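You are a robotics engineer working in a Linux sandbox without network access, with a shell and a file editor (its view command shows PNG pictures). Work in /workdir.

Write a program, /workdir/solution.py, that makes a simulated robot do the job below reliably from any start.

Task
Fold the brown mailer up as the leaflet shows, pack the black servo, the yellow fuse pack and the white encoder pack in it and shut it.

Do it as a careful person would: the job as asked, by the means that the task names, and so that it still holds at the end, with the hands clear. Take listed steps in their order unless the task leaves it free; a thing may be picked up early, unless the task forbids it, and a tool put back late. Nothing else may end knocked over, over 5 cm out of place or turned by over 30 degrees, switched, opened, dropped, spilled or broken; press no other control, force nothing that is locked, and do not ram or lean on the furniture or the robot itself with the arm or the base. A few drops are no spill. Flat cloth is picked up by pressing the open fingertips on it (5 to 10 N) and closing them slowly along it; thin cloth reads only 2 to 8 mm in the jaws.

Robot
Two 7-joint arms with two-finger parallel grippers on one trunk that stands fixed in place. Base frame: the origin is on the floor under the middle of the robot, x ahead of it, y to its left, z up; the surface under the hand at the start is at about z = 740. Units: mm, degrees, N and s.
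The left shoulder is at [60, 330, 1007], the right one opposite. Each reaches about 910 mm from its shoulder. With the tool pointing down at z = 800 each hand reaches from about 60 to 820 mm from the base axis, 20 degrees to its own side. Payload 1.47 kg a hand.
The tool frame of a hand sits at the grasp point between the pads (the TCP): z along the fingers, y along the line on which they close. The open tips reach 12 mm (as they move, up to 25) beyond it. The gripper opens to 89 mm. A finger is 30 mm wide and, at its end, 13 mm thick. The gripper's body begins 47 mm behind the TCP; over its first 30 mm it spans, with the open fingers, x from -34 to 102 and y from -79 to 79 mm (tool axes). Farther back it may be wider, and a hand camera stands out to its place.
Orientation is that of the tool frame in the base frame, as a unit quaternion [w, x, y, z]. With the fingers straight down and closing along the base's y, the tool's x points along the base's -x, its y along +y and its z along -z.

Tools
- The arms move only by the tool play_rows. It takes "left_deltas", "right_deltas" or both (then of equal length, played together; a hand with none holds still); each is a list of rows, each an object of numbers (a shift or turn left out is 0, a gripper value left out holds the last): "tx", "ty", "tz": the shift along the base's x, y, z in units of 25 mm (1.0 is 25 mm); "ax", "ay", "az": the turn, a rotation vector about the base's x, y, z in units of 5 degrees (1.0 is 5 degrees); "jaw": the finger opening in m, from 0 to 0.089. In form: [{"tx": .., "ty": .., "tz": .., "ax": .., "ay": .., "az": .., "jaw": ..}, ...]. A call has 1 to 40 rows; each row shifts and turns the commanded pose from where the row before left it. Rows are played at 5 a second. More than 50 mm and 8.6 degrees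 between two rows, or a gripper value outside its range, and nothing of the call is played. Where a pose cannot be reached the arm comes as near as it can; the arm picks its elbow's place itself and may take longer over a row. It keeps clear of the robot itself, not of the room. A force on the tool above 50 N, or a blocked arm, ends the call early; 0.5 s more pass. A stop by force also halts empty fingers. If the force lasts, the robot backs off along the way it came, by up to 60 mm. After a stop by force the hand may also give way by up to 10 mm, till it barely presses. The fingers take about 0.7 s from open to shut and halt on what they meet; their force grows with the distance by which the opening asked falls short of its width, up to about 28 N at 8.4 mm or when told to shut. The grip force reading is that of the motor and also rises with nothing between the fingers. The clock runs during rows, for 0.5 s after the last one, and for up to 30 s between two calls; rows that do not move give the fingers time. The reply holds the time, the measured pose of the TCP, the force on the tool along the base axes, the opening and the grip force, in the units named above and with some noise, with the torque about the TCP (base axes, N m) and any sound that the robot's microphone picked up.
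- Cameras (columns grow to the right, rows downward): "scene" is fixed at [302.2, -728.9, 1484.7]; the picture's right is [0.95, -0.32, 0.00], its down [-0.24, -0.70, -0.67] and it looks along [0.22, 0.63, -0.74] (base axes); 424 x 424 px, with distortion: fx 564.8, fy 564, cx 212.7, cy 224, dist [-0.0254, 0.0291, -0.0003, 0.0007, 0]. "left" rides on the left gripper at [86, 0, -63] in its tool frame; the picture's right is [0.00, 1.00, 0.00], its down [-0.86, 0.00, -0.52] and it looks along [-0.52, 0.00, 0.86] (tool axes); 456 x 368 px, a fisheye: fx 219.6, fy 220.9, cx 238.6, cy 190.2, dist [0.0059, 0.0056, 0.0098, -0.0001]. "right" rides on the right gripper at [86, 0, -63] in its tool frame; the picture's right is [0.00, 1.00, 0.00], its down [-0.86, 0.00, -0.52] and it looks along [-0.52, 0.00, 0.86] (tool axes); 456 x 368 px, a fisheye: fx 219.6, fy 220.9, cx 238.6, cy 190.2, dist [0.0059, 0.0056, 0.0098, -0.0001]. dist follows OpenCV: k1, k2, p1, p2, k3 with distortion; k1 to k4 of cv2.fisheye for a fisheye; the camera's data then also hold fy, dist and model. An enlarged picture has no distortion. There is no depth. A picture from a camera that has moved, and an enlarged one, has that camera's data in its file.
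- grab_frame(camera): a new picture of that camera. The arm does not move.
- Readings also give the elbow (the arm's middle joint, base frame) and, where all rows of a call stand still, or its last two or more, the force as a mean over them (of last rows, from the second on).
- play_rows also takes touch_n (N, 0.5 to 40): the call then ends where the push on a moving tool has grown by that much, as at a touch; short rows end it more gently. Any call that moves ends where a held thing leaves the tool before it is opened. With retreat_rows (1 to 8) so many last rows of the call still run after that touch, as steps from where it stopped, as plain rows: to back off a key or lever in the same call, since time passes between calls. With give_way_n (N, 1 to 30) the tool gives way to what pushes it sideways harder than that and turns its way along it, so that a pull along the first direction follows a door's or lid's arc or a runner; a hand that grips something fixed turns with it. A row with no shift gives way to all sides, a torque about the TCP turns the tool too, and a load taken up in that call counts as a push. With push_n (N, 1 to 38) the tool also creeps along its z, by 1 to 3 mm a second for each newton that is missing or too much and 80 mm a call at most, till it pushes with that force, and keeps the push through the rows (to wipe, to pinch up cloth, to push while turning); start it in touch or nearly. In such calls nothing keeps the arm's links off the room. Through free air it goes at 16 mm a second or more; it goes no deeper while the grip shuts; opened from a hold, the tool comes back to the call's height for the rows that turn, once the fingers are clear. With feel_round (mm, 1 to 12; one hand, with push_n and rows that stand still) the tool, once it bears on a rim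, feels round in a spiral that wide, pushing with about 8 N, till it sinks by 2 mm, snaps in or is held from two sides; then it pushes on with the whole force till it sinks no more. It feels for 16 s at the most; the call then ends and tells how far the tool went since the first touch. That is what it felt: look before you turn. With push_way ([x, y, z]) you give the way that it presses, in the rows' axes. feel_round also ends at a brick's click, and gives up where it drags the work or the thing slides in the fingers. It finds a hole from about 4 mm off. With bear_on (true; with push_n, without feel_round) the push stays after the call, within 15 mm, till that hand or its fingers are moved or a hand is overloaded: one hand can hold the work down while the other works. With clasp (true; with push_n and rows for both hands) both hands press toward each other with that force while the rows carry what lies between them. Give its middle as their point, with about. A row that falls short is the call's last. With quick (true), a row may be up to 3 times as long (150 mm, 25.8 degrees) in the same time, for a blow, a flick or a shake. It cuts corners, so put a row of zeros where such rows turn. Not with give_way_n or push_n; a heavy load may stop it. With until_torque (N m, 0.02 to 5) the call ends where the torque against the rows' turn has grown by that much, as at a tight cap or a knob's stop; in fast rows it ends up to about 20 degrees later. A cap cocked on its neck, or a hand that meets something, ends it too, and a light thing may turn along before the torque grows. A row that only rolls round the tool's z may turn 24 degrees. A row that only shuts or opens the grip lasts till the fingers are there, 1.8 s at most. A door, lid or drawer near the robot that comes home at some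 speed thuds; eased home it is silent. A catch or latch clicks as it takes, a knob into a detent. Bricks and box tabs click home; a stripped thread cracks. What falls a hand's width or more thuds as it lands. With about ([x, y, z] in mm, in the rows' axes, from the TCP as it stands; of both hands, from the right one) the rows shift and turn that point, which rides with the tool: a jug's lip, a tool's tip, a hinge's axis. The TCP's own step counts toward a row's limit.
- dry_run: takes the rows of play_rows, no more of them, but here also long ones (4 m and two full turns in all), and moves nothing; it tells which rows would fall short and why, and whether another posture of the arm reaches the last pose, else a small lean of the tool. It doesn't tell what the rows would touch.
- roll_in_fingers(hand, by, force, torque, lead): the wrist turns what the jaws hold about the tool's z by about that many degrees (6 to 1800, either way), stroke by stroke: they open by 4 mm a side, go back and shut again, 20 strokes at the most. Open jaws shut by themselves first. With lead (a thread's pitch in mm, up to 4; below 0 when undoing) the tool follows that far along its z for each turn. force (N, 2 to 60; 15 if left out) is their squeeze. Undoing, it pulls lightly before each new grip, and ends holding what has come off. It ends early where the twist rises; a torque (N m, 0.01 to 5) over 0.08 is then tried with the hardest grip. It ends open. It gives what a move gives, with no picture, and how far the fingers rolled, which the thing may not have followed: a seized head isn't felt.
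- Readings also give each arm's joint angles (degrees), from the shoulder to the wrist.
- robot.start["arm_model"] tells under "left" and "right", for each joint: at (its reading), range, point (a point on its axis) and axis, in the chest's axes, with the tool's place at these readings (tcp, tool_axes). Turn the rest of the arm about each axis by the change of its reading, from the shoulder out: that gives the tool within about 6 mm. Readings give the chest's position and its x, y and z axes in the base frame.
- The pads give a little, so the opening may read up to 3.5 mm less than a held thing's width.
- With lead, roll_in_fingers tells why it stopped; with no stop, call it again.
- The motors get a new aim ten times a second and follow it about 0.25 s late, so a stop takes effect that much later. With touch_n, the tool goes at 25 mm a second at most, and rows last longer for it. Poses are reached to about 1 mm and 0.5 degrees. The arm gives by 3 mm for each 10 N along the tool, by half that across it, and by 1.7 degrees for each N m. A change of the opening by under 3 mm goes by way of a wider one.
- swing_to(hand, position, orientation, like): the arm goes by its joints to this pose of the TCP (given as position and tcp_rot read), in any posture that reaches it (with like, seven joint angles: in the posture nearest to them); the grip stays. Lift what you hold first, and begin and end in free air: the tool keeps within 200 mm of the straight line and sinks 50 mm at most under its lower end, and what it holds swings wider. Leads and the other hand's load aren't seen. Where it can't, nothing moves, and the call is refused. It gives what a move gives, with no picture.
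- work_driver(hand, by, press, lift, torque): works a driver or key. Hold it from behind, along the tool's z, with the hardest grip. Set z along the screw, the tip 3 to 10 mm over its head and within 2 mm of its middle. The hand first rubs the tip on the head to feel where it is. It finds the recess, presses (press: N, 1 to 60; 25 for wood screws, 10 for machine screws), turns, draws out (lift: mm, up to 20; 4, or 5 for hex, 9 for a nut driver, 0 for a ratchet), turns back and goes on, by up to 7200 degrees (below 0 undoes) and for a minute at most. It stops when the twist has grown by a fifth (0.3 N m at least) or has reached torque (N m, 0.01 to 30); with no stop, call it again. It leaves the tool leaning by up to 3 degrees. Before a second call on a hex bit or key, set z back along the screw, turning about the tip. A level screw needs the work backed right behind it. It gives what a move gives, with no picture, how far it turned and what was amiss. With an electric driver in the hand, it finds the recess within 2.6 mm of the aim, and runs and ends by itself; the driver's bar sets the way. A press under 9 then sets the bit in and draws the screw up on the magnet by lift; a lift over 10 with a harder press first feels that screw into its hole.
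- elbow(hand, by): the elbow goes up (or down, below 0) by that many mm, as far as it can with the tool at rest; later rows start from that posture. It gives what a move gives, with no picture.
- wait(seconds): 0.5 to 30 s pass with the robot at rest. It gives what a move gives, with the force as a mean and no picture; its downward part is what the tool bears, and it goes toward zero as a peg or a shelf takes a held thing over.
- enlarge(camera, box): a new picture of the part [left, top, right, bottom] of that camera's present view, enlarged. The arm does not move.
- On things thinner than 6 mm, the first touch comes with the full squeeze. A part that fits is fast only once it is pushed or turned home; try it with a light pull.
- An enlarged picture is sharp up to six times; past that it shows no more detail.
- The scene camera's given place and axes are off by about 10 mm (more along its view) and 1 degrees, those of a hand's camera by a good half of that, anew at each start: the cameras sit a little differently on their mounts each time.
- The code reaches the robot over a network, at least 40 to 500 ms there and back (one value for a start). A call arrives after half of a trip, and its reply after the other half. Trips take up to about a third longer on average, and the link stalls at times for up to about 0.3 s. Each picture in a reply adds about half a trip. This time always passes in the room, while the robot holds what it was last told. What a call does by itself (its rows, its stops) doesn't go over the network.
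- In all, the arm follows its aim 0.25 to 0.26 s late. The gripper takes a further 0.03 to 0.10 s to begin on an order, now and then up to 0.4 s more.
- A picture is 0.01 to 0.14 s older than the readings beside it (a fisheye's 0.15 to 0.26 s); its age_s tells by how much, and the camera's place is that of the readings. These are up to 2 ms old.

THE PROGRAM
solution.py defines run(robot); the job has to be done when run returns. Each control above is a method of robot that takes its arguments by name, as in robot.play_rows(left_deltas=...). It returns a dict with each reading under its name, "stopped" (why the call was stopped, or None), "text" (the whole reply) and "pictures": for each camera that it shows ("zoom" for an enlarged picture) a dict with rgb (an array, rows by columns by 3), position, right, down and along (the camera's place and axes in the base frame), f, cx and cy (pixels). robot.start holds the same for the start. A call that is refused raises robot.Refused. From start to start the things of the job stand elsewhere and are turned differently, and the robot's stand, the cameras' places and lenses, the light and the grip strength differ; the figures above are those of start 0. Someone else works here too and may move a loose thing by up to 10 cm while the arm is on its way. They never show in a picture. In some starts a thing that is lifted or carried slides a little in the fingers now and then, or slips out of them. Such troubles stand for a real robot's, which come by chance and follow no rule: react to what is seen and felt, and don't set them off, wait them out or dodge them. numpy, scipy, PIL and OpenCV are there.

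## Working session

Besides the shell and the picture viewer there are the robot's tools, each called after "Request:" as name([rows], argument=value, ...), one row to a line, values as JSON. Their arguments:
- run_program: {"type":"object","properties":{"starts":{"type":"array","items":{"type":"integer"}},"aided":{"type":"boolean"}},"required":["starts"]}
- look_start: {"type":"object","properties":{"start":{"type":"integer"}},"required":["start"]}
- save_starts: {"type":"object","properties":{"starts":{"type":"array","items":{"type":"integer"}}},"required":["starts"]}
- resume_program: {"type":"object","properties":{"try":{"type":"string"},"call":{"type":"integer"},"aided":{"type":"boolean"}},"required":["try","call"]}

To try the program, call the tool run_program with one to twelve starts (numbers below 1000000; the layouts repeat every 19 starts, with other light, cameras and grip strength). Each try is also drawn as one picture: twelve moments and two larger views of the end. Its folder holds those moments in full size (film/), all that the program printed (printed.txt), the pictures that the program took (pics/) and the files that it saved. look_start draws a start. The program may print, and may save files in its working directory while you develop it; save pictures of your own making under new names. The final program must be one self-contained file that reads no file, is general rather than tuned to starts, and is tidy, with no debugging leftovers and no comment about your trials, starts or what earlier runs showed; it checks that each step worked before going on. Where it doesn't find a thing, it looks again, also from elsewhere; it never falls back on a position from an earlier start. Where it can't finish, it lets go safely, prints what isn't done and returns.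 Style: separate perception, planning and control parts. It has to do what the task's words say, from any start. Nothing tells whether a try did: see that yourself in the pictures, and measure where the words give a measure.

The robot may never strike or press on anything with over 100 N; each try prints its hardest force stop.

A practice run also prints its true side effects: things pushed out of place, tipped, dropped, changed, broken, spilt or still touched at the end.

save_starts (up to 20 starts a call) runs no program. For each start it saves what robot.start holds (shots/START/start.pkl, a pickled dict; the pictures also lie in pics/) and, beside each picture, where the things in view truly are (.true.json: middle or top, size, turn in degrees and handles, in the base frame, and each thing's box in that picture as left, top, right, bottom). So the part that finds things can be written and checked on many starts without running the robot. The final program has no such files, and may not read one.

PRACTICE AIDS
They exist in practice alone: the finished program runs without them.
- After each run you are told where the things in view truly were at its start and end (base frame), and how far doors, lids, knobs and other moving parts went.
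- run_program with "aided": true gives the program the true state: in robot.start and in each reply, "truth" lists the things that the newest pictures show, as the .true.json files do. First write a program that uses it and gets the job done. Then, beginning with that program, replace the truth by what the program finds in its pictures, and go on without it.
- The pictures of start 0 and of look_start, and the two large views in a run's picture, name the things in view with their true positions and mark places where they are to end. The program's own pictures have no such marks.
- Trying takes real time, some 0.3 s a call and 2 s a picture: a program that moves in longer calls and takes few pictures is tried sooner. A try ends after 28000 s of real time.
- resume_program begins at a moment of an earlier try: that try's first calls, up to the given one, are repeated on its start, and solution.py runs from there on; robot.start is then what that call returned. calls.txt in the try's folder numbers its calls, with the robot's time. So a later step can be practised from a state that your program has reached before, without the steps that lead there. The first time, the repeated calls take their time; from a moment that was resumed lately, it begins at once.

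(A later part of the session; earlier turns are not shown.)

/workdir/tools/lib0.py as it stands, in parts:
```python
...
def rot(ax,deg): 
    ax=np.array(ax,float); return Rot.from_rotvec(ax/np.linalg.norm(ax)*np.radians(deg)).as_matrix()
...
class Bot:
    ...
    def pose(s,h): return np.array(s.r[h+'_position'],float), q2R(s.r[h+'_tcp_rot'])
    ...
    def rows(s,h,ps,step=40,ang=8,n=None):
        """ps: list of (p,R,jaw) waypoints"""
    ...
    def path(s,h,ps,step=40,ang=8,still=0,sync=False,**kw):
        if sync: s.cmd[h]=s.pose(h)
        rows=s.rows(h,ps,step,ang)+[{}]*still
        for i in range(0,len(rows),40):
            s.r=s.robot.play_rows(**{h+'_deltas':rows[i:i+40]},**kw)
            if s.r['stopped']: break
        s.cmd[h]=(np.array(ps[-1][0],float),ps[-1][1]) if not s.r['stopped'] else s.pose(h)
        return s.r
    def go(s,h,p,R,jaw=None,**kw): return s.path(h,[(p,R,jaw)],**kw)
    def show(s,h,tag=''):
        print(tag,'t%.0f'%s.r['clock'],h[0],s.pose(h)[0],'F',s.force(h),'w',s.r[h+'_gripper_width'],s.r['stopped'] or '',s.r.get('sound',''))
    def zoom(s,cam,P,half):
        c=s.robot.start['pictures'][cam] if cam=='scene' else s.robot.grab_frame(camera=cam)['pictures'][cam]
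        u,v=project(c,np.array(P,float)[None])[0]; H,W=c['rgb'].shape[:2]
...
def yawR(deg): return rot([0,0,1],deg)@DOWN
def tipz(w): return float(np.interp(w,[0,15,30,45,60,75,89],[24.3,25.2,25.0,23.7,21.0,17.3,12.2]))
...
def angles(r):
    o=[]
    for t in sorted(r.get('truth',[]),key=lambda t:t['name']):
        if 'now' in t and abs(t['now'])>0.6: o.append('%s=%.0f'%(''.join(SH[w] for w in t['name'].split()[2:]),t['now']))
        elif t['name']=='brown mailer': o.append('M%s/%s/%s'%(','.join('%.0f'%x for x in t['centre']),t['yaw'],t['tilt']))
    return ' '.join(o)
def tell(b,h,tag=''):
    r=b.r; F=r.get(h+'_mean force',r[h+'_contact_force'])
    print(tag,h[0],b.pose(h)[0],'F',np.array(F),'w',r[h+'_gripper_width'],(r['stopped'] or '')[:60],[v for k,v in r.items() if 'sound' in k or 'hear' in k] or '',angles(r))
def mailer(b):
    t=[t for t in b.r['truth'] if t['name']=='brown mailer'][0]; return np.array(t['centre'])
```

View /workdir/tmp/a.png

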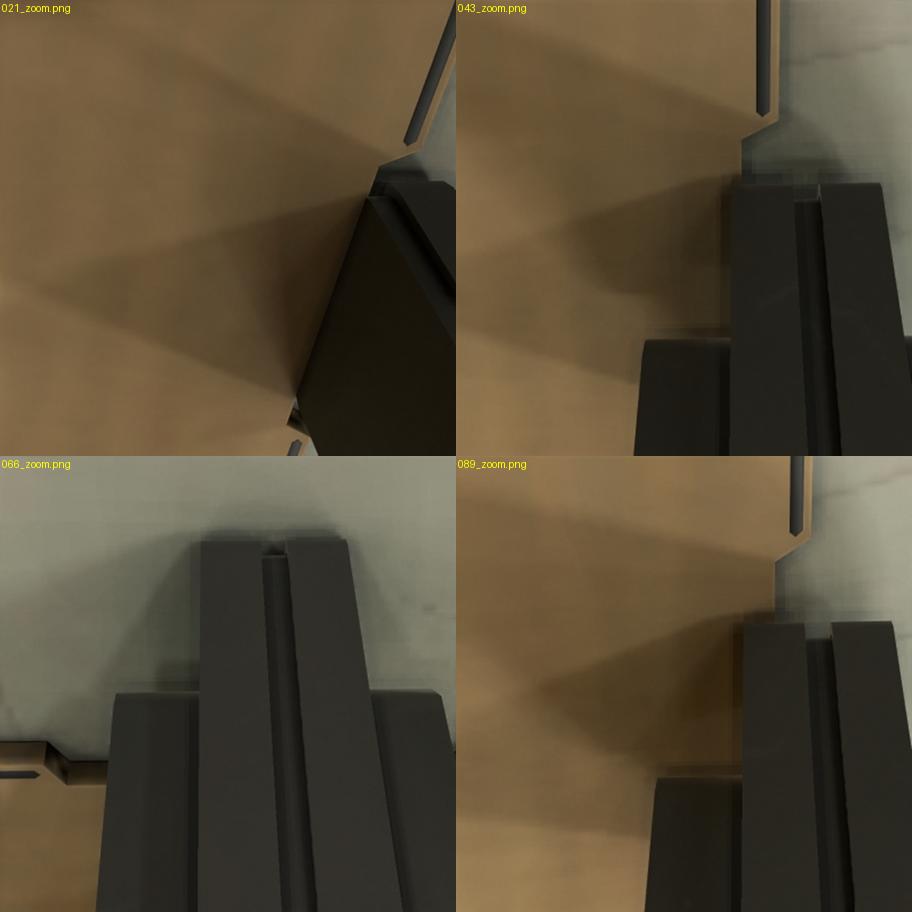

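```bash
cd /workdir; cat > tmp/e.py <<'E'
def run(robot):
    b=Bot(robot)
    b.go('right',[480,-200,900],yawR(-135),80)
    b.go('right',[480,-130,900],yawR(-269.7),80)
    RL=rot([1,0,0],-25)@yawR(0)
    b.go('left',np.array([580,10,760.])-RL[:,2]*24,RL,0)
    b.go('left',np.array([580,10,738.])-RL[:,2]*24,RL,step=3,touch_n=3)
    b.go('left',b.pose('left')[0]-[0,0,7],RL,still=2); tell(b,'left')
    robot.grab_frame(camera='right')
    R=rot([0,1,0],-3.5)@yawR(-269.7); w=80
    off=R@np.array([0,40,tipz(w)])
    if off[0]>0: off=R@np.array([0,-40,tipz(w)])
    print(off)
    m=mailer(b); xe=m[0]-119; y=m[1]-50
    b.go('right',np.array([xe-4,y,747])-off,R,w)
    b.go('right',np.array([xe-4,y,735])-off,R,step=2,touch_n=2)
    t=b.pose('right')[0]+off; print('tip',t)
    t[2]-=0.4
    for k in range(12):
        t[0]+=0.8
        b.go('right',t-off,R,still=2); print('  ',b.pose('right')[0]+off,b.r['right_mean force'],b.r['right_gripper_width'])
        if b.r['right_gripper_width']>80.7: break
    hx=t[0]+63
    def arc(a,r=63): a=np.radians(a); return np.array([hx-r*np.cos(a),y,t[2]+r*np.sin(a)])
    b.path('right',[(arc(a,63-a*0.02)-off,R) for a in range(3,31,3)],still=2); tell(b,'right',30)
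    b.go('right',arc(30)-off+[-20,0,0],R,still=3); tell(b,'right','rel')
    b.r=robot.wait(seconds=10); tell(b,'right','10s')
    # push with the pad tip at height h
    for A in (60,90,110,130,150):
        h=18 if A<100 else 30 if A<140 else 22
        z0=6 if A==60 else h
        b.go('right',np.array([hx-75,y,t[2]+z0])-off,R)
        if A<=90: xt=hx-63*np.cos(np.radians(A))-3
        else: xt=hx-(h-1.5)/np.tan(np.radians(A))-1.5/np.sin(np.radians(A))
        if A==60:
            b.path('right',[(np.array([hx-63,y,t[2]+6])-off,R),(np.array([hx-45,y,t[2]+25])-off,R)],step=5)
        b.go('right',np.array([xt,y,t[2]+(h if A>60 else 35)])-off,R,step=5,still=4); tell(b,'right',A)
        b.go('right',np.array([hx-75,y,t[2]+h+10])-off,R,step=10,still=3); tell(b,'right','rel')
        b.r=robot.wait(seconds=3); tell(b,'right','3s')
        b.r=robot.wait(seconds=20); tell(b,'right','23s')
E
cat tools/lib0.py tmp/e.py > solution.py
```

```text
(no output)
```

Request:
run_program(starts=[9], aided=true)

```text
start 9: the program ran to its end; ended at 211 s after 49 calls; force stops 0; side effects: mailer is still touched; picture: runs/009_start9/film.png
truly, at the start (base frame, mm): brown mailer middle [539.0, -54.0, 741.0], turned -90.0 degrees; black servo middle [510.0, 264.0, 750.0], turned 41.0 degrees; brown mailer inside top [543.0, -54.0, 743.0], turned -90.0 degrees; yellow fuse pack middle [620.0, 228.0, 748.0], turned 67.0 degrees; white encoder pack middle [613.0, -462.0, 749.0], turned -114.0 degrees; brown mailer left front ear middle [452.0, 56.0, 741.0], turned to -0.0 degrees (shut 90.0, open 0.0); brown mailer left inner wall middle [538.0, 135.0, 741.0], turned to 0.0 degrees (shut 90.0, open 0.0); brown mailer left wall top middle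 [538.0, 101.0, 741.0], turned to 0.0 degrees (shut 90.0, open 0.0); brown mailer left outer wall middle [538.0, 66.0, 741.0], turned to -0.0 degrees (shut 90.0, open 0.0); brown mailer right front ear middle [453.0, -164.0, 741.0], turned to -0.0 degrees (shut 90.0, open 0.0); brown mailer right outer wall middle [539.0, -174.0, 741.0], turned to -0.0 degrees (shut 90.0, open 0.0); brown mailer right wall top middle [539.0, -209.0, 741.0], turned to 0.0 degrees (shut 90.0, open 0.0); brown mailer front wall middle [451.0, -54.0, 741.0], turned to 0.0 degrees (shut 90.0, open 0.0); brown mailer right inner wall middle [540.0, -243.0, 741.0], turned to 0.0 degrees (shut 90.0, open 0.0); brown mailer left back ear middle [625.0, 57.0, 741.0], turned to 0.0 degrees (shut 90.0, open 0.0); brown mailer right back ear middle [626.0, -163.0, 741.0], turned to 0.0 degrees (shut 90.0, open 0.0)
truly, at the end (base frame, mm): brown mailer middle [543.0, -54.0, 741.0], turned -89.0 degrees; black servo middle [510.0, 264.0, 750.0], turned 41.0 degrees; brown mailer inside top [547.0, -54.0, 743.0], turned -89.0 degrees; yellow fuse pack middle [620.0, 228.0, 748.0], turned 67.0 degrees; white encoder pack middle [613.0, -462.0, 749.0], turned -114.0 degrees; brown mailer left back ear middle [628.0, 57.0, 742.0], turned to 0.0 degrees (shut 90.0, open 0.0); brown mailer left outer wall middle [541.0, 66.0, 741.0], turned to 0.0 degrees (shut 90.0, open 0.0); brown mailer front wall middle [456.0, -56.0, 742.0], turned to 0.5 degrees (shut 90.0, open 0.0); brown mailer right front ear middle [459.0, -166.0, 742.0], turned to -0.0 degrees (shut 90.0, open 0.0); brown mailer back wall middle [632.0, -53.0, 741.0], turned to 0.0 degrees (shut 90.0, open 0.0); brown mailer left wall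 top middle [540.0, 100.0, 742.0], turned to -0.0 degrees (shut 90.0, open 0.0); brown mailer left inner wall middle [540.0, 135.0, 742.0], turned to -0.0 degrees (shut 90.0, open 0.0); brown mailer right outer wall middle [546.0, -174.0, 742.0], turned to -0.0 degrees (shut 90.0, open 0.0); brown mailer left front ear middle [455.0, 54.0, 742.0], turned to -0.0 degrees (shut 90.0, open 0.0); brown mailer left lid wing middle [716.0, 49.0, 741.0], turned to 0.0 degrees (shut 90.0, open 0.0); brown mailer right wall top middle [547.0, -209.0, 742.0], turned to -0.0 degrees (shut 90.0, open 0.0)
truly, parts that move: brown mailer left front ear turns from 90 (shut) to 0 (open) degrees: -0 at the start, -0 to -0 on the way, -0 at the end; brown mailer left inner wall turns from 90 (shut) to 0 (open) degrees: 0 at the start, 0 to 0 on the way, -0 at the end; brown mailer left wall top turns from 90 (shut) to 0 (open) degrees: 0 at the start, 0 to 0 on the way, -0 at the end; brown mailer left outer wall turns from 90 (shut) to 0 (open) degrees: -0 at the start, -0 to -0 on the way, 0 at the end; brown mailer right front ear turns from 90 (shut) to 0 (open) degrees: -0 at the start, -0 to -0 on the way, -0 at the end; brown mailer right outer wall turns from 90 (shut) to 0 (open) degrees: -0 at the start, -0 to -0 on the way, -0 at the end; brown mailer right wall top turns from 90 (shut) to 0 (open) degrees: 0 at the start, 0 to 0 on the way, -0 at the end; brown mailer front wall turns from 90 (shut) to 0 (open) degrees: 0 at the start, 0 to 0.6 on the way, 0.5 at the end
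 l [580.6  19.3 767.2] F [-3.5  1.6 10.4] w 0.0   M540,-54,741/-90.0/0
[-39.   -0.2 -17.9]
tip [ 417.1 -103.2  740.7]
   [ 417.2 -103.7  740.7] [-0.09, 0.04, 0.37] 80.1
   [ 417.2 -103.7  740.4] [0.16, 1.37, 1.68] 80.1
   [ 417.6 -104.1  740.2] [-0.83, 1.58, 2.99] 80.3
   [ 419.3 -104.3  740.6] [-0.53, -0.11, 1.7] 80.0
   [ 419.8 -104.   740.3] [-1.28, -0.4, 2.46] 80.6
   [ 421.2 -104.6  740.6] [0.01, -0.14, 0.59] 80.0
   [ 421.6 -104.5  740.2] [-1.29, -0.4, 2.33] 80.5
   [ 421.6 -104.6  740.2] [-1.89, -0.37, 2.37] 80.5
   [ 423.2 -104.7  740.7] [-1.5, -0.57, 1.04] 80.5
   [ 423.5 -104.6  740.4] [-2.39, -1.36, 2.19] 80.6
   [ 423.5 -104.6  740.4] [-2.1, -1.46, 2.11] 80.6
   [ 424.7 -104.3  740.2] [-2.37, -1.0, 2.48] 80.6
30 r [ 473.9 -104.9  788.5] F [0.1 0.2 0.1] w 79.9   M544,-54,741/-89.0/0
rel r [ 452.9 -105.2  789. ] F [-0.2  0.2  0.6] w 79.9   M544,-54,741/-89.0/0
10s r [ 453.  -105.2  789. ] F [-0.1  0.   0. ] w 79.9   M544,-54,741/-89.0/0
60 r [ 493.3 -104.6  793.3] F [0.1 0.2 0.4] w 79.9   M543,-54,741/-89.0/0
rel r [ 452.9 -104.3  785.9] F [ 0.2 -0.2 -0.1] w 79.9   M543,-54,741/-89.0/0
3s r [ 453.  -104.4  785.9] F [ 0.1  0.  -0. ] w 79.9   M543,-54,741/-89.0/0
23s r [ 453.  -104.3  785.9] F [ 0.  -0.1 -0. ] w 79.9   M543,-54,741/-89.0/0
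90 r [ 524.4 -104.9  775.6] F [ 0.4 -0.2  0. ] w 79.9   M543,-54,741/-89.0/0
rel r [ 452.6 -104.8  785.2] F [0.1 0.1 0.1] w 79.9   M543,-54,741/-89.0/0
3s r [ 452.6 -104.8  785.2] F [-0.1 -0.1  0.1] w 79.9   M543,-54,741/-89.0/0
23s r [ 452.6 -104.8  785.2] F [-0.   0.1  0. ] w 79.9   M543,-54,741/-89.0/0
110 r [ 535.4 -105.4  787.9] F [ 0.1 -0.1  0.1] w 79.9   M543,-54,741/-89.0/0
rel r [ 452.7 -104.5  796.3] F [ 0.1  0.  -0. ] w 79.9   M543,-54,741/-89.0/0
3s r [ 452.8 -104.5  796.3] F [0.1 0.1 0. ] w 79.9   M543,-54,741/-89.0/0
23s r [ 452.8 -104.5  796.3] F [ 0.  -0.1 -0. ] w 79.9   M543,-54,741/-89.0/0
130 r [ 548.7 -104.6  788. ] F [-0.   0.  -0.2] w 79.9   M543,-54,741/-89.0/0
rel r [ 451.4 -104.8  796.7] F [ 0.1 -0.2 -0.1] w 79.9   M543,-54,741/-89.0/0
3s r [ 451.4 -104.8  796.7] F [-0.1  0.1 -0. ] w 79.9   M543,-54,741/-89.0/0
23s r [ 451.4 -104.8  796.7] F [-0. -0. -0.] w 79.9   M543,-54,741/-89.0/0
150 r [ 558.8 -104.9  780.2] F [-0.2  0.1 -0.1] w 79.9   M543,-54,741/-89.0/0
rel r [ 451.2 -105.1  789.1] F [0.  0.  0.1] w 79.9   M543,-54,741/-89.0/0
3s r [ 451.2 -105.1  789.1] F [ 0.2  0.  -0. ] w 79.9   M543,-54,741/-89.0/0
23s r [ 451.2 -105.1  789.1] F [-0.  0.  0.] w 79.9   M543,-54,741/-89.0/0
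```

```bash
cd /workdir; cat > tmp/e.py <<'E'
def run(robot):
    b=Bot(robot)
    b.go('right',[440,-200,900],yawR(-135),80)
    b.go('right',[440,-130,900],yawR(-269.7),80)
    robot.grab_frame(camera='right')
    b.go('left',[600,50,900],yawR(100),0)
    RL=rot([-.3,1,0],35)@yawR(180)
    P=np.array([586,-75,760.])
    b.go('left',P-RL[:,2]*24,RL,0)
    b.go('left',P-[0,0,22]-RL[:,2]*24,RL,step=3,touch_n=3)
    b.go('left',b.pose('left')[0]-[0,0,7],RL,still=2); tell(b,'left')
    R=rot([0,1,0],-3.5)@yawR(-269.7); w=80
    def O(w):
        off=R@np.array([0,w/2,tipz(w)])
        return off if off[0]<0 else R@np.array([0,-w/2,tipz(w)])
    off=O(w)
    m=mailer(b); xe=m[0]-119; y=m[1]-30
    b.go('right',np.array([xe-3,y,747])-off,R,w)
    b.go('right',np.array([xe-3,y,735])-off,R,step=2,touch_n=2)
    t=b.pose('right')[0]+off; print('tip',t)
    t[2]-=0.4
    for k in range(12):
        t[0]+=0.8
        b.go('right',t-off,R,still=2); print('  ',b.pose('right')[0]+off,b.r['right_mean force'],b.r['right_gripper_width'])
        if b.r['right_gripper_width']>80.8: break
    hx=t[0]+62
    def arc(a,r=63): a=np.radians(a); return np.array([hx-r*np.cos(a),y,t[2]+r*np.sin(a)])
    for a in range(5,31,5):
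        b.go('right',arc(a,62-a*0.03)-off,R,step=2,still=2); tell(b,'right',a)
    if 'fw' not in angles(b.r): return
    b.go('right',arc(30)-off+[-20,0,0],R,still=3); tell(b,'right','rel')
    b.r=robot.wait(seconds=10); tell(b,'right','10s')
E
cat tools/lib0.py tmp/e.py > solution.py
```

```text
(no output)
```

Request:
run_program(starts=[9], aided=true)

```text
start 9: the program ran to its end; ended at 44 s after 27 calls; force stops 0; side effects: none; picture: runs/010_start9/film.png
truly, at the start (base frame, mm): brown mailer middle [539.0, -54.0, 741.0], turned -90.0 degrees; black servo middle [510.0, 264.0, 750.0], turned 41.0 degrees; brown mailer inside top [543.0, -54.0, 743.0], turned -90.0 degrees; yellow fuse pack middle [620.0, 228.0, 748.0], turned 67.0 degrees; white encoder pack middle [613.0, -462.0, 749.0], turned -114.0 degrees; brown mailer left front ear middle [452.0, 56.0, 741.0], turned to -0.0 degrees (shut 90.0, open 0.0); brown mailer left inner wall middle [538.0, 135.0, 741.0], turned to 0.0 degrees (shut 90.0, open 0.0); brown mailer left wall top middle [538.0, 101.0, 741.0], turned to 0.0 degrees (shut 90.0, open 0.0); brown mailer left outer wall middle [538.0, 66.0, 741.0], turned to -0.0 degrees (shut 90.0, open 0.0); brown mailer right front ear middle [453.0, -164.0, 741.0], turned to -0.0 degrees (shut 90.0, open 0.0); brown mailer right outer wall middle [539.0, -174.0, 741.0], turned to -0.0 degrees (shut 90.0, open 0.0); brown mailer right wall top middle [539.0, -209.0, 741.0], turned to 0.0 degrees (shut 90.0, open 0.0); brown mailer front wall middle [451.0, -54.0, 741.0], turned to 0.0 degrees (shut 90.0, open 0.0); brown mailer right inner wall middle [540.0, -243.0, 741.0], turned to 0.0 degrees (shut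 90.0, open 0.0); brown mailer left back ear middle [625.0, 57.0, 741.0], turned to 0.0 degrees (shut 90.0, open 0.0); brown mailer right back ear middle [626.0, -163.0, 741.0], turned to 0.0 degrees (shut 90.0, open 0.0)
truly, at the end (base frame, mm): brown mailer middle [546.0, -54.0, 742.0], turned -89.0 degrees; black servo middle [510.0, 264.0, 750.0], turned 41.0 degrees; brown mailer inside top [550.0, -54.0, 743.0], turned -89.0 degrees; yellow fuse pack middle [620.0, 228.0, 748.0], turned 67.0 degrees; white encoder pack middle [613.0, -462.0, 749.0], turned -114.0 degrees; brown mailer front wall middle [458.0, -55.0, 742.0], turned to -0.0 degrees (shut 90.0, open 0.0); brown mailer right front ear middle [461.0, -165.0, 742.0], turned to 0.0 degrees (shut 90.0, open 0.0); brown mailer left back ear middle [631.0, 57.0, 742.0], turned to 0.0 degrees (shut 90.0, open 0.0); brown mailer right outer wall middle [547.0, -174.0, 742.0], turned to 0.0 degrees (shut 90.0, open 0.0); brown mailer left outer wall middle [544.0, 66.0, 742.0], turned to 0.0 degrees (shut 90.0, open 0.0); brown mailer left wall top middle [544.0, 101.0, 742.0], turned to -0.0 degrees (shut 90.0, open 0.0); brown mailer left front ear middle [458.0, 55.0, 742.0], turned to 0.0 degrees (shut 90.0, open 0.0); brown mailer right wall top middle [548.0, -208.0, 742.0], turned to -0.0 degrees (shut 90.0, open 0.0); brown mailer back wall middle [634.0, -52.0, 741.0], turned to 0.0 degrees (shut 90.0, open 0.0); brown mailer left inner wall middle [544.0, 136.0, 742.0], turned to -0.0 degrees (shut 90.0, open 0.0); brown mailer left lid wing middle [719.0, 49.0, 741.0], turned to 0.0 degrees (shut 90.0, open 0.0)
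truly, parts that move: brown mailer left front ear turns from 90 (shut) to 0 (open) degrees: -0 at the start, -0 to -0 on the way, 0 at the end; brown mailer left inner wall turns from 90 (shut) to 0 (open) degrees: 0 at the start, 0 to 0 on the way, -0 at the end; brown mailer left wall top turns from 90 (shut) to 0 (open) degrees: 0 at the start, 0 to 0 on the way, -0 at the end; brown mailer left outer wall turns from 90 (shut) to 0 (open) degrees: -0 at the start, -0 to -0 on the way, 0 at the end; brown mailer right front ear turns from 90 (shut) to 0 (open) degrees: -0 at the start, -0 to -0 on the way, 0 at the end; brown mailer right outer wall turns from 90 (shut) to 0 (open) degrees: -0 at the start, -0 to -0 on the way, 0 at the end; brown mailer right wall top turns from 90 (shut) to 0 (open) degrees: 0 at the start, 0 to 0 on the way, -0 at the end; brown mailer front wall turns from 90 (shut) to 0 (open) degrees: 0 at the start, 0 to 0 on the way, -0 at the end
 l [598.5  39.2 857.8] F [-0.2  0.2  0. ] w 0.2   M539,-54,741/-90.0/0
tip [417.5 -84.2 740.6]
   [418.2 -83.9 740.7] [-0.77, -0.28, 1.69] 79.9
   [418.8 -84.1 740.3] [-1.12, -0.43, 1.88] 80.4
   [419.3 -83.8 740.3] [-1.47, -0.18, 2.78] 80.4
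   [420.8 -84.7 740.8] [-0.16, 0.47, 1.21] 80.0
   [421.1 -84.6 740.4] [-1.03, -0.27, 3.04] 80.2
   [421.7 -84.6 740.3] [-0.7, 0.11, 1.07] 79.9
   [422.9 -84.1 740.3] [-0.35, -0.01, 1.76] 80.6
   [423.5 -84.2 740.7] [-0.67, 0.3, 1.08] 80.1
   [423.6 -84.2 740.7] [-0.72, -0.16, 0.66] 80.1
   [424.5 -84.  740.4] [-0.87, -0.38, 2.13] 80.3
   [425.6 -84.9 740.6] [-0.05, 0.27, 0.62] 79.8
   [426.4 -84.8 740.4] [-1.41, -0.45, 2.13] 80.7
5 r [465.7 -84.4 763.6] F [-0.  -0.2  0.2] w 80.1   M546,-54,742/-89.0/0
10 r [466.9 -83.9 769.2] F [ 0.2  0.3 -0.1] w 80.1   M546,-54,742/-89.0/0
15 r [468.4 -83.9 774.2] F [-0.   0.2  0. ] w 80.1   M546,-54,742/-89.0/0
20 r [470.3 -83.9 778.8] F [0.  0.  0.2] w 80.1   M546,-54,742/-89.0/0
25 r [472.2 -84.4 783.6] F [-0.   0.1  0.3] w 80.1   M546,-54,742/-89.0/0
30 r [474.7 -84.5 788.5] F [0.1 0.  0.1] w 80.1   M546,-54,742/-89.0/0
```

```bash
cd /workdir; cat > tmp/e.py <<'E'
def run(robot):
    b=Bot(robot)
    b.go('right',[500,-250,900],yawR(-135),0)
    b.go('right',[500,-250,900],yawR(-270),0)
    b.go('left',[500,100,900],yawR(100),0)
    b.go('left',[500,100,900],yawR(200),0)
    b.go('left',[500,100,900],yawR(270),0)
    print(b.r['left_joint angles'],b.r['right_joint angles'])
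    def test(tag,RL,RR,d=np.array([0,1,0.]),ex=np.zeros(3)):
        C=np.array([500,0,900.])
        b.path('right',[(C-d*150,b.cmd['right'][1]),(C-d*150,RR)]); b.path('left',[(C+d*150,b.cmd['left'][1]),(C+d*150,RL),(C+ex,RL)])
        e=[np.linalg.norm(b.pose(h)[0]-b.cmd[h][0]) for h in ('left','right')]
        r=robot.dry_run(right_deltas=b.rows('right',[(C+d*10,RR)],step=4))
        print(tag,np.array(e),r['text'][:420].replace('\n','|'))
    test('back-back',yawR(270),yawR(-270))
    for t in (10,20,30):
        test('back-back tilt%d'%t,rot([1,0,0],-t)@yawR(270),rot([1,0,0],t)@yawR(-270))
    test('side-side',yawR(180),yawR(-180))
    test('side-side20',rot([1,0,0],-20)@yawR(180),rot([1,0,0],20)@yawR(-180))
    test('back40-side0',rot([1,0,0],-40)@yawR(270),yawR(-180))
    test('back40-back0',rot([1,0,0],-40)@yawR(270),yawR(-270))
E
cat tools/lib0.py tmp/e.py > solution.py
```

```text
(no output)
```

Request:
run_program(starts=[9])

```text
start 9: the program ran to its end; ended at 56 s after 29 calls; force stops 0; side effects: none; picture: runs/011_start9/film.png
truly, at the start (base frame, mm): brown mailer middle [539.0, -54.0, 741.0], turned -90.0 degrees; black servo middle [510.0, 264.0, 750.0], turned 41.0 degrees; brown mailer inside top [543.0, -54.0, 743.0], turned -90.0 degrees; yellow fuse pack middle [620.0, 228.0, 748.0], turned 67.0 degrees; white encoder pack middle [613.0, -462.0, 749.0], turned -114.0 degrees; brown mailer left front ear middle [452.0, 56.0, 741.0], turned to -0.0 degrees (shut 90.0, open 0.0); brown mailer left inner wall middle [538.0, 135.0, 741.0], turned to 0.0 degrees (shut 90.0, open 0.0); brown mailer left wall top middle [538.0, 101.0, 741.0], turned to 0.0 degrees (shut 90.0, open 0.0); brown mailer left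 outer wall middle [538.0, 66.0, 741.0], turned to -0.0 degrees (shut 90.0, open 0.0); brown mailer right front ear middle [453.0, -164.0, 741.0], turned to -0.0 degrees (shut 90.0, open 0.0); brown mailer right outer wall middle [539.0, -174.0, 741.0], turned to -0.0 degrees (shut 90.0, open 0.0); brown mailer right wall top middle [539.0, -209.0, 741.0], turned to 0.0 degrees (shut 90.0, open 0.0); brown mailer front wall middle [451.0, -54.0, 741.0], turned to 0.0 degrees (shut 90.0, open 0.0); brown mailer right inner wall middle [540.0, -243.0, 741.0], turned to 0.0 degrees (shut 90.0, open 0.0); brown mailer left back ear middle [625.0, 57.0, 741.0], turned to 0.0 degrees (shut 90.0, open 0.0); brown mailer right back ear middle [626.0, -163.0, 741.0], turned to 0.0 degrees (shut 90.0, open 0.0)
truly, at the end (base frame, mm): brown mailer middle [539.0, -54.0, 741.0], turned -90.0 degrees; black servo middle [510.0, 264.0, 750.0], turned 41.0 degrees; brown mailer inside top [543.0, -54.0, 743.0], turned -90.0 degrees; yellow fuse pack middle [620.0, 228.0, 748.0], turned 67.0 degrees; white encoder pack middle [613.0, -462.0, 749.0], turned -114.0 degrees; brown mailer right outer wall middle [539.0, -174.0, 741.0], turned to -0.0 degrees (shut 90.0, open 0.0); brown mailer right front ear middle [453.0, -164.0, 741.0], turned to -0.0 degrees (shut 90.0, open 0.0); brown mailer right wall top middle [539.0, -209.0, 741.0], turned to 0.0 degrees (shut 90.0, open 0.0); brown mailer front wall middle [451.0, -54.0, 741.0], turned to 0.0 degrees (shut 90.0, open 0.0); brown mailer left front ear middle [452.0, 56.0, 741.0], turned to -0.0 degrees (shut 90.0, open 0.0); brown mailer left outer wall middle [538.0, 66.0, 741.0], turned to -0.0 degrees (shut 90.0, open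 0.0); brown mailer right inner wall middle [540.0, -243.0, 741.0], turned to 0.0 degrees (shut 90.0, open 0.0); brown mailer left wall top middle [538.0, 101.0, 741.0], turned to 0.0 degrees (shut 90.0, open 0.0); brown mailer right back ear middle [626.0, -163.0, 741.0], turned to 0.0 degrees (shut 90.0, open 0.0); brown mailer left back ear middle [625.0, 57.0, 741.0], turned to 0.0 degrees (shut 90.0, open 0.0); brown mailer back wall middle [627.0, -53.0, 741.0], turned to -0.0 degrees (shut 90.0, open 0.0)
truly, parts that move: brown mailer left front ear turns from 90 (shut) to 0 (open) degrees: -0 at the start, -0 to -0 on the way, -0 at the end; brown mailer left inner wall turns from 90 (shut) to 0 (open) degrees: 0 at the start, 0 to 0 on the way, 0 at the end; brown mailer left wall top turns from 90 (shut) to 0 (open) degrees: 0 at the start, 0 to 0 on the way, 0 at the end; brown mailer left outer wall turns from 90 (shut) to 0 (open) degrees: -0 at the start, -0 to -0 on the way, -0 at the end; brown mailer right front ear turns from 90 (shut) to 0 (open) degrees: -0 at the start, -0 to -0 on the way, -0 at the end; brown mailer right outer wall turns from 90 (shut) to 0 (open) degrees: -0 at the start, -0 to -0 on the way, -0 at the end; brown mailer right wall top turns from 90 (shut) to 0 (open) degrees: 0 at the start, 0 to 0 on the way, 0 at the end; brown mailer front wall turns from 90 (shut) to 0 (open) degrees: 0 at the start, 0 to 0 on the way, 0 at the end
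[53.0, 10.1, -26.5, 117.4, 5.8, 53.6, 113.5] [54.1, 0.6, -43.8, 128.2, 0.6, 51.2, 99.8]
back-back [0.4 1.2] right hand would fall short: row 11, 12, 13, 14, 15, 16, 17, 18, 19, 20, 21, 22, 23, 24, 25, 26, 27, 28, 29, 30, 31, 32, 33, 34, 35, 36, 37, 38, 39, 40 (row 11: the arm would meet the other arm; short by 4.0 mm and 0.0 degrees; no clear posture reaches the last pose from here)
back-back tilt10 [0.7 0.2] right hand would fall short: row 30, 31, 32, 33, 34, 35, 36, 37, 38, 39, 40 (row 30: the arm would meet the other arm; short by 3.0 mm and 0.0 degrees; no clear posture reaches the last pose from here; it does with the tool turned by [15.0, 0.0, 0.0] degrees about the base axes)
back-back tilt20 [0.5 0.3] every row is in reach
back-back tilt30 [1.1 0.5] every row is in reach
side-side [1.8 0.7] right hand would fall short: row 11, 12, 13, 14, 15, 16, 17, 18, 19, 20, 21, 22, 23, 24, 25, 26, 27, 28, 29, 30, 31, 32, 33, 34, 35, 36, 37, 38, 39, 40 (row 11: the arm would meet the other arm; short by 4.0 mm and 0.0 degrees; no clear posture reaches the last pose from here)
side-side20 [0.9 0.8] every row is in reach
back40-side0 [2.4 1. ] right hand would fall short: row 40 (row 40: the arm would meet the other arm; short by 4.0 mm and 0.0 degrees; no clear posture reaches the last pose from here; it does with the tool turned by [15.0, 0.0, 0.0] degrees about the base axes)
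back40-back0 [0.6 0.6] every row is in reach
```

```bash
cd /workdir; python3 - <<'E'
s=open('tools/lib0.py').read()
s=s.replace("""        s.cmd[h]=(np.array(ps[-1][0],float),ps[-1][1]) if not s.r['stopped'] else s.pose(h)
""","""        s.cmd[h]=(np.array(ps[-1][0],float),ps[-1][1]) if not s.r['stopped'] else s.pose(h)
        e=np.linalg.norm(s.pose(h)[0]-s.cmd[h][0])
        odd=[l for l in s.r['text'].split('\\n') if not l.startswith(('left','right','chest','clock','truth')) and 'as much as was asked' not in l]
        if e>9 or odd: print('!!',h,'off %.0f'%e,[l[:300] for l in odd])
        if e>12: s.cmd[h]=s.pose(h)
""")
open('tools/lib0.py','w').write(s)
E
cat > tmp/e.py <<'E'
def run(robot):
    b=Bot(robot)
    b.go('right',[440,-200,900],yawR(-135),80)
    b.go('right',[440,-130,900],yawR(-269.7),80)
    robot.grab_frame(camera='right')
    b.go('left',[600,50,900],yawR(100),0)
    RL=rot([1,0,0],-30)@yawR(180)
    P=np.array([580,-65,760.])
    b.go('left',P-RL[:,2]*24,RL,0)
    b.go('left',P-[0,0,22]-RL[:,2]*24,RL,step=3,touch_n=3)
    b.go('left',b.pose('left')[0]-[0,0,7],RL,still=2); tell(b,'left')
    R=rot([0,1,0],-3.5)@yawR(-269.7); w=80
    def O(w):
        off=R@np.array([0,w/2,tipz(w)])
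        return off if off[0]<0 else R@np.array([0,-w/2,tipz(w)])
    off=O(w)
    m=mailer(b); xe=m[0]-119; y=m[1]-30
    b.go('right',np.array([xe-3,y,747])-off,R,w)
    b.go('right',np.array([xe-3,y,735])-off,R,step=2,touch_n=2)
    t=b.pose('right')[0]+off; print('tip',t)
    t[2]-=0.4
    for k in range(12):
        t[0]+=0.8
        b.go('right',t-off,R,still=2); print('  ',b.pose('right')[0]+off,b.r['right_mean force'],b.r['right_gripper_width'])
        if b.r['right_gripper_width']>80.8: break
    hx=t[0]+62
    def arc(a,r=63): a=np.radians(a); return np.array([hx-r*np.cos(a),y,t[2]+r*np.sin(a)])
    for a in range(5,31,5):
        b.go('right',arc(a,62-a*0.03)-off,R,step=2,still=2); tell(b,'right',a)
    if 'fw' not in angles(b.r): return
    b.go('right',arc(30)-off+[-20,0,0],R,still=3); tell(b,'right','rel')
    b.r=robot.wait(seconds=10); tell(b,'right','10s')
E
cat tools/lib0.py tmp/e.py > solution.py
```

```text
(no output)
```

Request:
run_program(starts=[9], aided=true)

```text
start 9: the program ran to its end; ended at 56 s after 29 calls; force stops 0; side effects: mailer is still touched; picture: runs/012_start9/film.png
truly, at the start (base frame, mm): brown mailer middle [539.0, -54.0, 741.0], turned -90.0 degrees; black servo middle [510.0, 264.0, 750.0], turned 41.0 degrees; brown mailer inside top [543.0, -54.0, 743.0], turned -90.0 degrees; yellow fuse pack middle [620.0, 228.0, 748.0], turned 67.0 degrees; white encoder pack middle [613.0, -462.0, 749.0], turned -114.0 degrees; brown mailer left front ear middle [452.0, 56.0, 741.0], turned to -0.0 degrees (shut 90.0, open 0.0); brown mailer left inner wall middle [538.0, 135.0, 741.0], turned to 0.0 degrees (shut 90.0, open 0.0); brown mailer left wall top middle [538.0, 101.0, 741.0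], turned to 0.0 degrees (shut 90.0, open 0.0); brown mailer left outer wall middle [538.0, 66.0, 741.0], turned to -0.0 degrees (shut 90.0, open 0.0); brown mailer right front ear middle [453.0, -164.0, 741.0], turned to -0.0 degrees (shut 90.0, open 0.0); brown mailer right outer wall middle [539.0, -174.0, 741.0], turned to -0.0 degrees (shut 90.0, open 0.0); brown mailer right wall top middle [539.0, -209.0, 741.0], turned to 0.0 degrees (shut 90.0, open 0.0); brown mailer front wall middle [451.0, -54.0, 741.0], turned to 0.0 degrees (shut 90.0, open 0.0); brown mailer right inner wall middle [540.0, -243.0, 741.0], turned to 0.0 degrees (shut 90.0, open 0.0); brown mailer left back ear middle [625.0, 57.0, 741.0], turned to 0.0 degrees (shut 90.0, open 0.0); brown mailer right back ear middle [626.0, -163.0, 741.0], turned to 0.0 degrees (shut 90.0, open 0.0)
truly, at the end (base frame, mm): brown mailer middle [545.0, -54.0, 741.0], turned -89.0 degrees; black servo middle [510.0, 264.0, 750.0], turned 41.0 degrees; brown mailer inside top [549.0, -54.0, 743.0], turned -89.0 degrees; yellow fuse pack middle [620.0, 228.0, 748.0], turned 67.0 degrees; white encoder pack middle [613.0, -462.0, 749.0], turned -114.0 degrees; brown mailer front wall middle [457.0, -55.0, 742.0], turned to 1.2 degrees (shut 90.0, open 0.0); brown mailer back wall middle [633.0, -53.0, 741.0], turned to 0.0 degrees (shut 90.0, open 0.0); brown mailer right front ear middle [459.0, -165.0, 742.0], turned to 0.0 degrees (shut 90.0, open 0.0); brown mailer left back ear middle [631.0, 57.0, 742.0], turned to 0.0 degrees (shut 90.0, open 0.0); brown mailer right back ear middle [633.0, -163.0, 742.0], turned to 0.0 degrees (shut 90.0, open 0.0); brown mailer left outer wall middle [544.0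, 66.0, 742.0], turned to 0.0 degrees (shut 90.0, open 0.0); brown mailer right outer wall middle [546.0, -174.0, 741.0], turned to 0.0 degrees (shut 90.0, open 0.0); brown mailer lid middle [719.0, -53.0, 741.0], turned to -0.0 degrees (shut 90.0, open 0.0); brown mailer left front ear middle [457.0, 55.0, 742.0], turned to 0.0 degrees (shut 90.0, open 0.0); brown mailer left wall top middle [544.0, 101.0, 742.0], turned to -0.0 degrees (shut 90.0, open 0.0); brown mailer right wall top middle [546.0, -209.0, 742.0], turned to -0.0 degrees (shut 90.0, open 0.0)
truly, parts that move: brown mailer left front ear turns from 90 (shut) to 0 (open) degrees: -0 at the start, -0 to -0 on the way, 0 at the end; brown mailer left inner wall turns from 90 (shut) to 0 (open) degrees: 0 at the start, 0 to 0 on the way, 0 at the end; brown mailer left wall top turns from 90 (shut) to 0 (open) degrees: 0 at the start, 0 to 0 on the way, -0 at the end; brown mailer left outer wall turns from 90 (shut) to 0 (open) degrees: -0 at the start, -0 to -0 on the way, 0 at the end; brown mailer right front ear turns from 90 (shut) to 0 (open) degrees: -0 at the start, -0 to -0 on the way, 0 at the end; brown mailer right outer wall turns from 90 (shut) to 0 (open) degrees: -0 at the start, -0 to -0 on the way, 0 at the end; brown mailer right wall top turns from 90 (shut) to 0 (open) degrees: 0 at the start, 0 to 0 on the way, -0 at the end; brown mailer front wall turns from 90 (shut) to 0 (open) degrees: 0 at the start, 0 to 1.2 on the way, 1.2 at the end
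 l [581.4 -53.3 767. ] F [-2.5  2.7  9.8] w 0.2   M539,-54,741/-90.0/0
tip [416.9 -83.9 740.6]
   [418.  -83.8 740.3] [-0.62, -0.26, 1.71] 80.3
   [418.  -83.8 740.3] [-0.1, 0.17, 2.09] 80.2
   [418.7 -83.7 740.5] [-0.64, 0.26, 1.77] 80.2
   [419.8 -84.2 740.2] [-0.8, 0.95, 2.2] 80.6
   [420.6 -84.2 740.4] [-0.51, -0.36, 0.73] 80.0
   [421.5 -84.1 740.4] [-1.19, -0.3, 0.54] 80.5
   [421.8 -84.1 740.1] [-2.36, -0.53, 2.53] 80.7
   [423.5 -84.8 740.4] [-1.83, 0.36, 0.44] 80.4
   [423.5 -84.8 740.5] [-1.79, 0.11, 0.68] 80.4
   [423.8 -84.8 740.2] [-2.64, -0.88, 2.26] 80.6
   [425.3 -84.4 740.5] [-1.91, 0.11, 1.09] 80.3
   [425.6 -84.3 740.3] [-2.68, -0.38, 2.58] 81.1
5 r [465.4 -84.2 763.7] F [-0.   0.2  0.1] w 80.0   M545,-54,741/-89.0/0 fw=1
10 r [466.4 -84.3 769. ] F [-0.2 -0.   0.4] w 80.0   M545,-54,741/-89.0/0 fw=1
15 r [467.7 -84.  773.7] F [-0.1 -0.2  0.2] w 80.0   M545,-54,741/-89.0/0 fw=1
20 r [469.6 -83.6 779.6] F [-0.1 -0.1  0.1] w 80.0   M545,-54,741/-89.0/0 fw=1
25 r [471.6 -84.3 783.7] F [0.1 0.5 0.1] w 80.0   M545,-54,741/-89.0/0 fw=1
30 r [473.9 -84.  788.5] F [-0.5  0.1 -0. ] w 80.0   M545,-54,741/-89.0/0 fw=1
rel r [453.1 -84.4 790.2] F [-0.3  0.1  0.1] w 80.0   M545,-54,741/-89.0/0 fw=1
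10s r [453.1 -84.4 790.1] F [ 0.1 -0.1  0. ] w 80.0   M545,-54,741/-89.0/0 fw=1
```

```bash
cd /workdir; cat > tmp/e.py <<'E'
def run(robot):
    b=Bot(robot)
    b.go('right',[440,-200,900],yawR(-135),80)
    b.go('right',[440,-130,900],yawR(-269.7),80)
    robot.grab_frame(camera='right')
    b.go('left',[600,50,900],yawR(100),0)
    RL=rot([1,0,0],-30)@yawR(180)
    P=np.array([580,-65,760.])
    b.go('left',P-RL[:,2]*24,RL,0)
    b.go('left',P-[0,0,22]-RL[:,2]*24,RL,step=3,touch_n=3)
    b.go('left',b.pose('left')[0]-[3,0,10],RL,still=2); tell(b,'left')
    R=rot([0,1,0],-3.5)@yawR(-269.7); w=80
    def O(w):
        off=R@np.array([0,w/2,tipz(w)])
        return off if off[0]<0 else R@np.array([0,-w/2,tipz(w)])
    off=O(w)
    for mode in (0,1):
        m=mailer(b); xe=m[0]-119; y=m[1]-30
        b.go('right',np.array([xe-3,y,747])-off,R,w)
        b.go('right',np.array([xe-3,y,735])-off,R,step=2,touch_n=2)
        t=b.pose('right')[0]+off; print('tip',t)
        t[2]-=0.3
        t[0]=xe+2
        b.go('right',t-off,R,step=1.5); tell(b,'right','in')
        hx=t[0]+62
        def arc(a,r=63): a=np.radians(a); return np.array([hx-r*np.cos(a),y,t[2]+r*np.sin(a)])
        if mode==0:
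            b.path('right',[(arc(a,62-min(a,8)*0.25)-off,R) for a in range(2,21,2)]); tell(b,'right','up')
        else:
            b.path('right',[(arc(a,62)-off,R) for a in range(0,21,1)],push_n=3,push_way=[1,0,0]); tell(b,'right','up')
        b.go('right',arc(20)-off+[-15,0,0],R,still=3); tell(b,'right','rel')
        b.r=robot.wait(seconds=10); tell(b,'right','10s')
        if 'fw' in angles(b.r) and [t['now'] for t in b.r['truth'] if 'front wall' in t['name']][0]>3: break
E
cat tools/lib0.py tmp/e.py > solution.py
```

```text
(no output)
```

Request:
run_program(starts=[9], aided=true)

```text
start 9: the program ran to its end; ended at 57 s after 19 calls; force stops 0; side effects: mailer is still touched; picture: runs/013_start9/film.png
truly, at the start (base frame, mm): brown mailer middle [539.0, -54.0, 741.0], turned -90.0 degrees; black servo middle [510.0, 264.0, 750.0], turned 41.0 degrees; brown mailer inside top [543.0, -54.0, 743.0], turned -90.0 degrees; yellow fuse pack middle [620.0, 228.0, 748.0], turned 67.0 degrees; white encoder pack middle [613.0, -462.0, 749.0], turned -114.0 degrees; brown mailer left front ear middle [452.0, 56.0, 741.0], turned to -0.0 degrees (shut 90.0, open 0.0); brown mailer left inner wall middle [538.0, 135.0, 741.0], turned to 0.0 degrees (shut 90.0, open 0.0); brown mailer left wall top middle [538.0, 101.0, 741.0], turned to 0.0 degrees (shut 90.0, open 0.0); brown mailer left outer wall middle [538.0, 66.0, 741.0], turned to -0.0 degrees (shut 90.0, open 0.0); brown mailer right front ear middle [453.0, -164.0, 741.0], turned to -0.0 degrees (shut 90.0, open 0.0); brown mailer right outer wall middle [539.0, -174.0, 741.0], turned to -0.0 degrees (shut 90.0, open 0.0); brown mailer right wall top middle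 [539.0, -209.0, 741.0], turned to 0.0 degrees (shut 90.0, open 0.0); brown mailer front wall middle [451.0, -54.0, 741.0], turned to 0.0 degrees (shut 90.0, open 0.0); brown mailer right inner wall middle [540.0, -243.0, 741.0], turned to 0.0 degrees (shut 90.0, open 0.0); brown mailer left back ear middle [625.0, 57.0, 741.0], turned to 0.0 degrees (shut 90.0, open 0.0); brown mailer right back ear middle [626.0, -163.0, 741.0], turned to 0.0 degrees (shut 90.0, open 0.0)
truly, at the end (base frame, mm): brown mailer middle [545.0, -54.0, 741.0], turned -89.0 degrees; black servo middle [510.0, 264.0, 750.0], turned 41.0 degrees; brown mailer inside top [549.0, -54.0, 743.0], turned -89.0 degrees; yellow fuse pack middle [620.0, 228.0, 748.0], turned 67.0 degrees; white encoder pack middle [613.0, -462.0, 749.0], turned -114.0 degrees; brown mailer front wall middle [457.0, -55.0, 742.0], turned to 0.2 degrees (shut 90.0, open 0.0); brown mailer back wall middle [633.0, -53.0, 741.0], turned to 0.0 degrees (shut 90.0, open 0.0); brown mailer right front ear middle [459.0, -165.0, 742.0], turned to -0.0 degrees (shut 90.0, open 0.0); brown mailer left back ear middle [630.0, 57.0, 742.0], turned to 0.0 degrees (shut 90.0, open 0.0); brown mailer right back ear middle [633.0, -163.0, 742.0], turned to 0.0 degrees (shut 90.0, open 0.0); brown mailer left outer wall middle [543.0, 66.0, 742.0], turned to 0.1 degrees (shut 90.0, open 0.0); brown mailer right outer wall middle [546.0, -174.0, 742.0], turned to 0.0 degrees (shut 90.0, open 0.0); brown mailer lid middle [719.0, -52.0, 741.0], turned to -0.0 degrees (shut 90.0, open 0.0); brown mailer left front ear middle [457.0, 55.0, 742.0], turned to -0.0 degrees (shut 90.0, open 0.0); brown mailer left wall top middle [543.0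, 101.0, 742.0], turned to 0.0 degrees (shut 90.0, open 0.0); brown mailer right wall top middle [547.0, -209.0, 742.0], turned to -0.0 degrees (shut 90.0, open 0.0)
truly, parts that move: brown mailer left front ear turns from 90 (shut) to 0 (open) degrees: -0 at the start, -0 to -0 on the way, -0 at the end; brown mailer left inner wall turns from 90 (shut) to 0 (open) degrees: 0 at the start, 0 to 0 on the way, 0 at the end; brown mailer left wall top turns from 90 (shut) to 0 (open) degrees: 0 at the start, 0 to 0 on the way, 0 at the end; brown mailer left outer wall turns from 90 (shut) to 0 (open) degrees: -0 at the start, -0 to 0.2 on the way, 0.1 at the end; brown mailer right front ear turns from 90 (shut) to 0 (open) degrees: -0 at the start, -0 to -0 on the way, -0 at the end; brown mailer right outer wall turns from 90 (shut) to 0 (open) degrees: -0 at the start, -0 to -0 on the way, 0 at the end; brown mailer right wall top turns from 90 (shut) to 0 (open) degrees: 0 at the start, 0 to 0 on the way, -0 at the end; brown mailer front wall turns from 90 (shut) to 0 (open) degrees: 0 at the start, 0 to 5.7 on the way, 0.2 at the end
!! left off 9 []
 l [581.1 -52.6 766.9] F [-1.   2.8 11.7] w 0.1   M539,-54,741/-90.0/0
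tip [416.9 -84.3 740.7]
in r [460.4 -84.2 758.2] F [-1.6 -0.1  0.2] w 80.3   M540,-54,741/-90.0/0
up r [464.5 -83.8 777.4] F [-3.1 -0.9 -1.8] w 80.3   M543,-54,746/-89.0/4 bw=4 fw=6
rel r [448.8 -83.6 779.8] F [-0.2  0.2 -0.1] w 79.9   M542,-54,741/-89.0/0
10s r [448.8 -83.6 779.7] F [-0. -0. -0.] w 79.9   M542,-54,741/-89.0/0
tip [420.5 -84.6 740.6]
in r [463.5 -83.4 758.2] F [-2.6 -0.2  4.2] w 80.9   M543,-54,741/-89.0/0
!! right off 22 []
up r [490.2 -83.9 779.3] F [ 0.   0.5 -0.4] w 80.0   M545,-54,741/-89.0/0
rel r [452.2 -84.1 779.1] F [-0.5  0.2  0. ] w 80.0   M545,-54,741/-89.0/0
10s r [452.2 -84.1 779.1] F [-0.  -0.  -0.1] w 80.0   M545,-54,741/-89.0/0
```

```bash
cd /workdir; cat >> tools/lib0.py <<'E'
def ang(b,name): 
    t=[t['now'] for t in b.r['truth'] if t['name']=='brown mailer '+name]; return t[0] if t else None
E
sed -i 's/if e>9 or odd/if e>13 or odd/; s/if e>12: s.cmd/if e>16: s.cmd/' tools/lib0.py
cat > tmp/e.py <<'E'
def run(robot):
    b=Bot(robot)
    b.go('right',[440,-200,900],yawR(-135),80)
    b.go('right',[440,-130,900],yawR(-269.7),80)
    robot.grab_frame(camera='right')
    b.go('left',[600,50,900],yawR(100),0)
    RL=rot([1,0,0],-35)@yawR(180)
    P=np.array([550,-45,760.])
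    b.go('left',P-RL[:,2]*24,RL,0)
    b.go('left',P-[0,0,22]-RL[:,2]*24,RL,step=3,touch_n=3)
    b.go('left',b.pose('left')[0]-[3,-2,12],RL,still=2); tell(b,'left')
    R=rot([0,1,0],-3.5)@yawR(-269.7); w=80
    def O(w):
        off=R@np.array([0,w/2,tipz(w)])
        return off if off[0]<0 else R@np.array([0,-w/2,tipz(w)])
    off=O(w)
    m=mailer(b); xe=m[0]-119; y=m[1]-32
    b.go('right',np.array([xe-3,y,747])-off,R,w)
    b.go('right',np.array([xe-3,y,735])-off,R,step=2,touch_n=2)
    t=b.pose('right')[0]+off; print('tip',t)
    t[2]-=0.3
    t[0]=xe+2.5
    b.go('right',t-off,R,step=1.5); tell(b,'right','in')
    hx=t[0]+62
    def arc(a,r=63): a=np.radians(a); return np.array([hx-r*np.cos(a),y,t[2]+r*np.sin(a)])
    b.path('right',[(arc(a,62-min(a,8)*0.25)-off,R) for a in range(2,11,2)],still=2); tell(b,'right','up')
    for a in range(15,46,5):
        b.go('right',arc(a,60)-off,R,step=3,still=2); tell(b,'right',a)
    b.go('right',arc(45)-off+[-30,0,0],R,still=3); tell(b,'right','rel')
    b.r=robot.wait(seconds=10); tell(b,'right','10s')
    if ang(b,'front wall')<8: return
    off=O(10); 
    b.go('right',np.array([hx-80,y,790])-off,R,10,still=3)
    hx=mailer(b)[0]-56
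    for A in (70,90,110,130,150):
        a0=ang(b,'front wall')
        b.go('right',np.array([hx-70,y,743+max(0,63*np.sin(np.radians(a0))-15)])-off,R)
        def pt(a,r=50): a=np.radians(a); return np.array([hx-r*np.cos(a)-1.5*np.sin(a),y,741.4+r*np.sin(a)-1.5*np.cos(a)])
        # the inner finger's outer side leads: shift back by opening + finger
        lead=np.array([10+7,0,0])
        b.path('right',[(pt(a)-off-lead-([8,0,0] if a<75 else 0*lead),R) for a in np.linspace(max(a0,40),A,8)],step=5,still=4); tell(b,'right',A)
        b.path('right',[(pt(a,75)-off-lead-[8,0,0],R) for a in np.linspace(A,45,6)],step=10,still=2); tell(b,'right','rel')
        b.r=robot.wait(seconds=3); tell(b,'right','3s')
        b.r=robot.wait(seconds=15); tell(b,'right','18s')
E
cat tools/lib0.py tmp/e.py > solution.py
```

```text
(no output)
```

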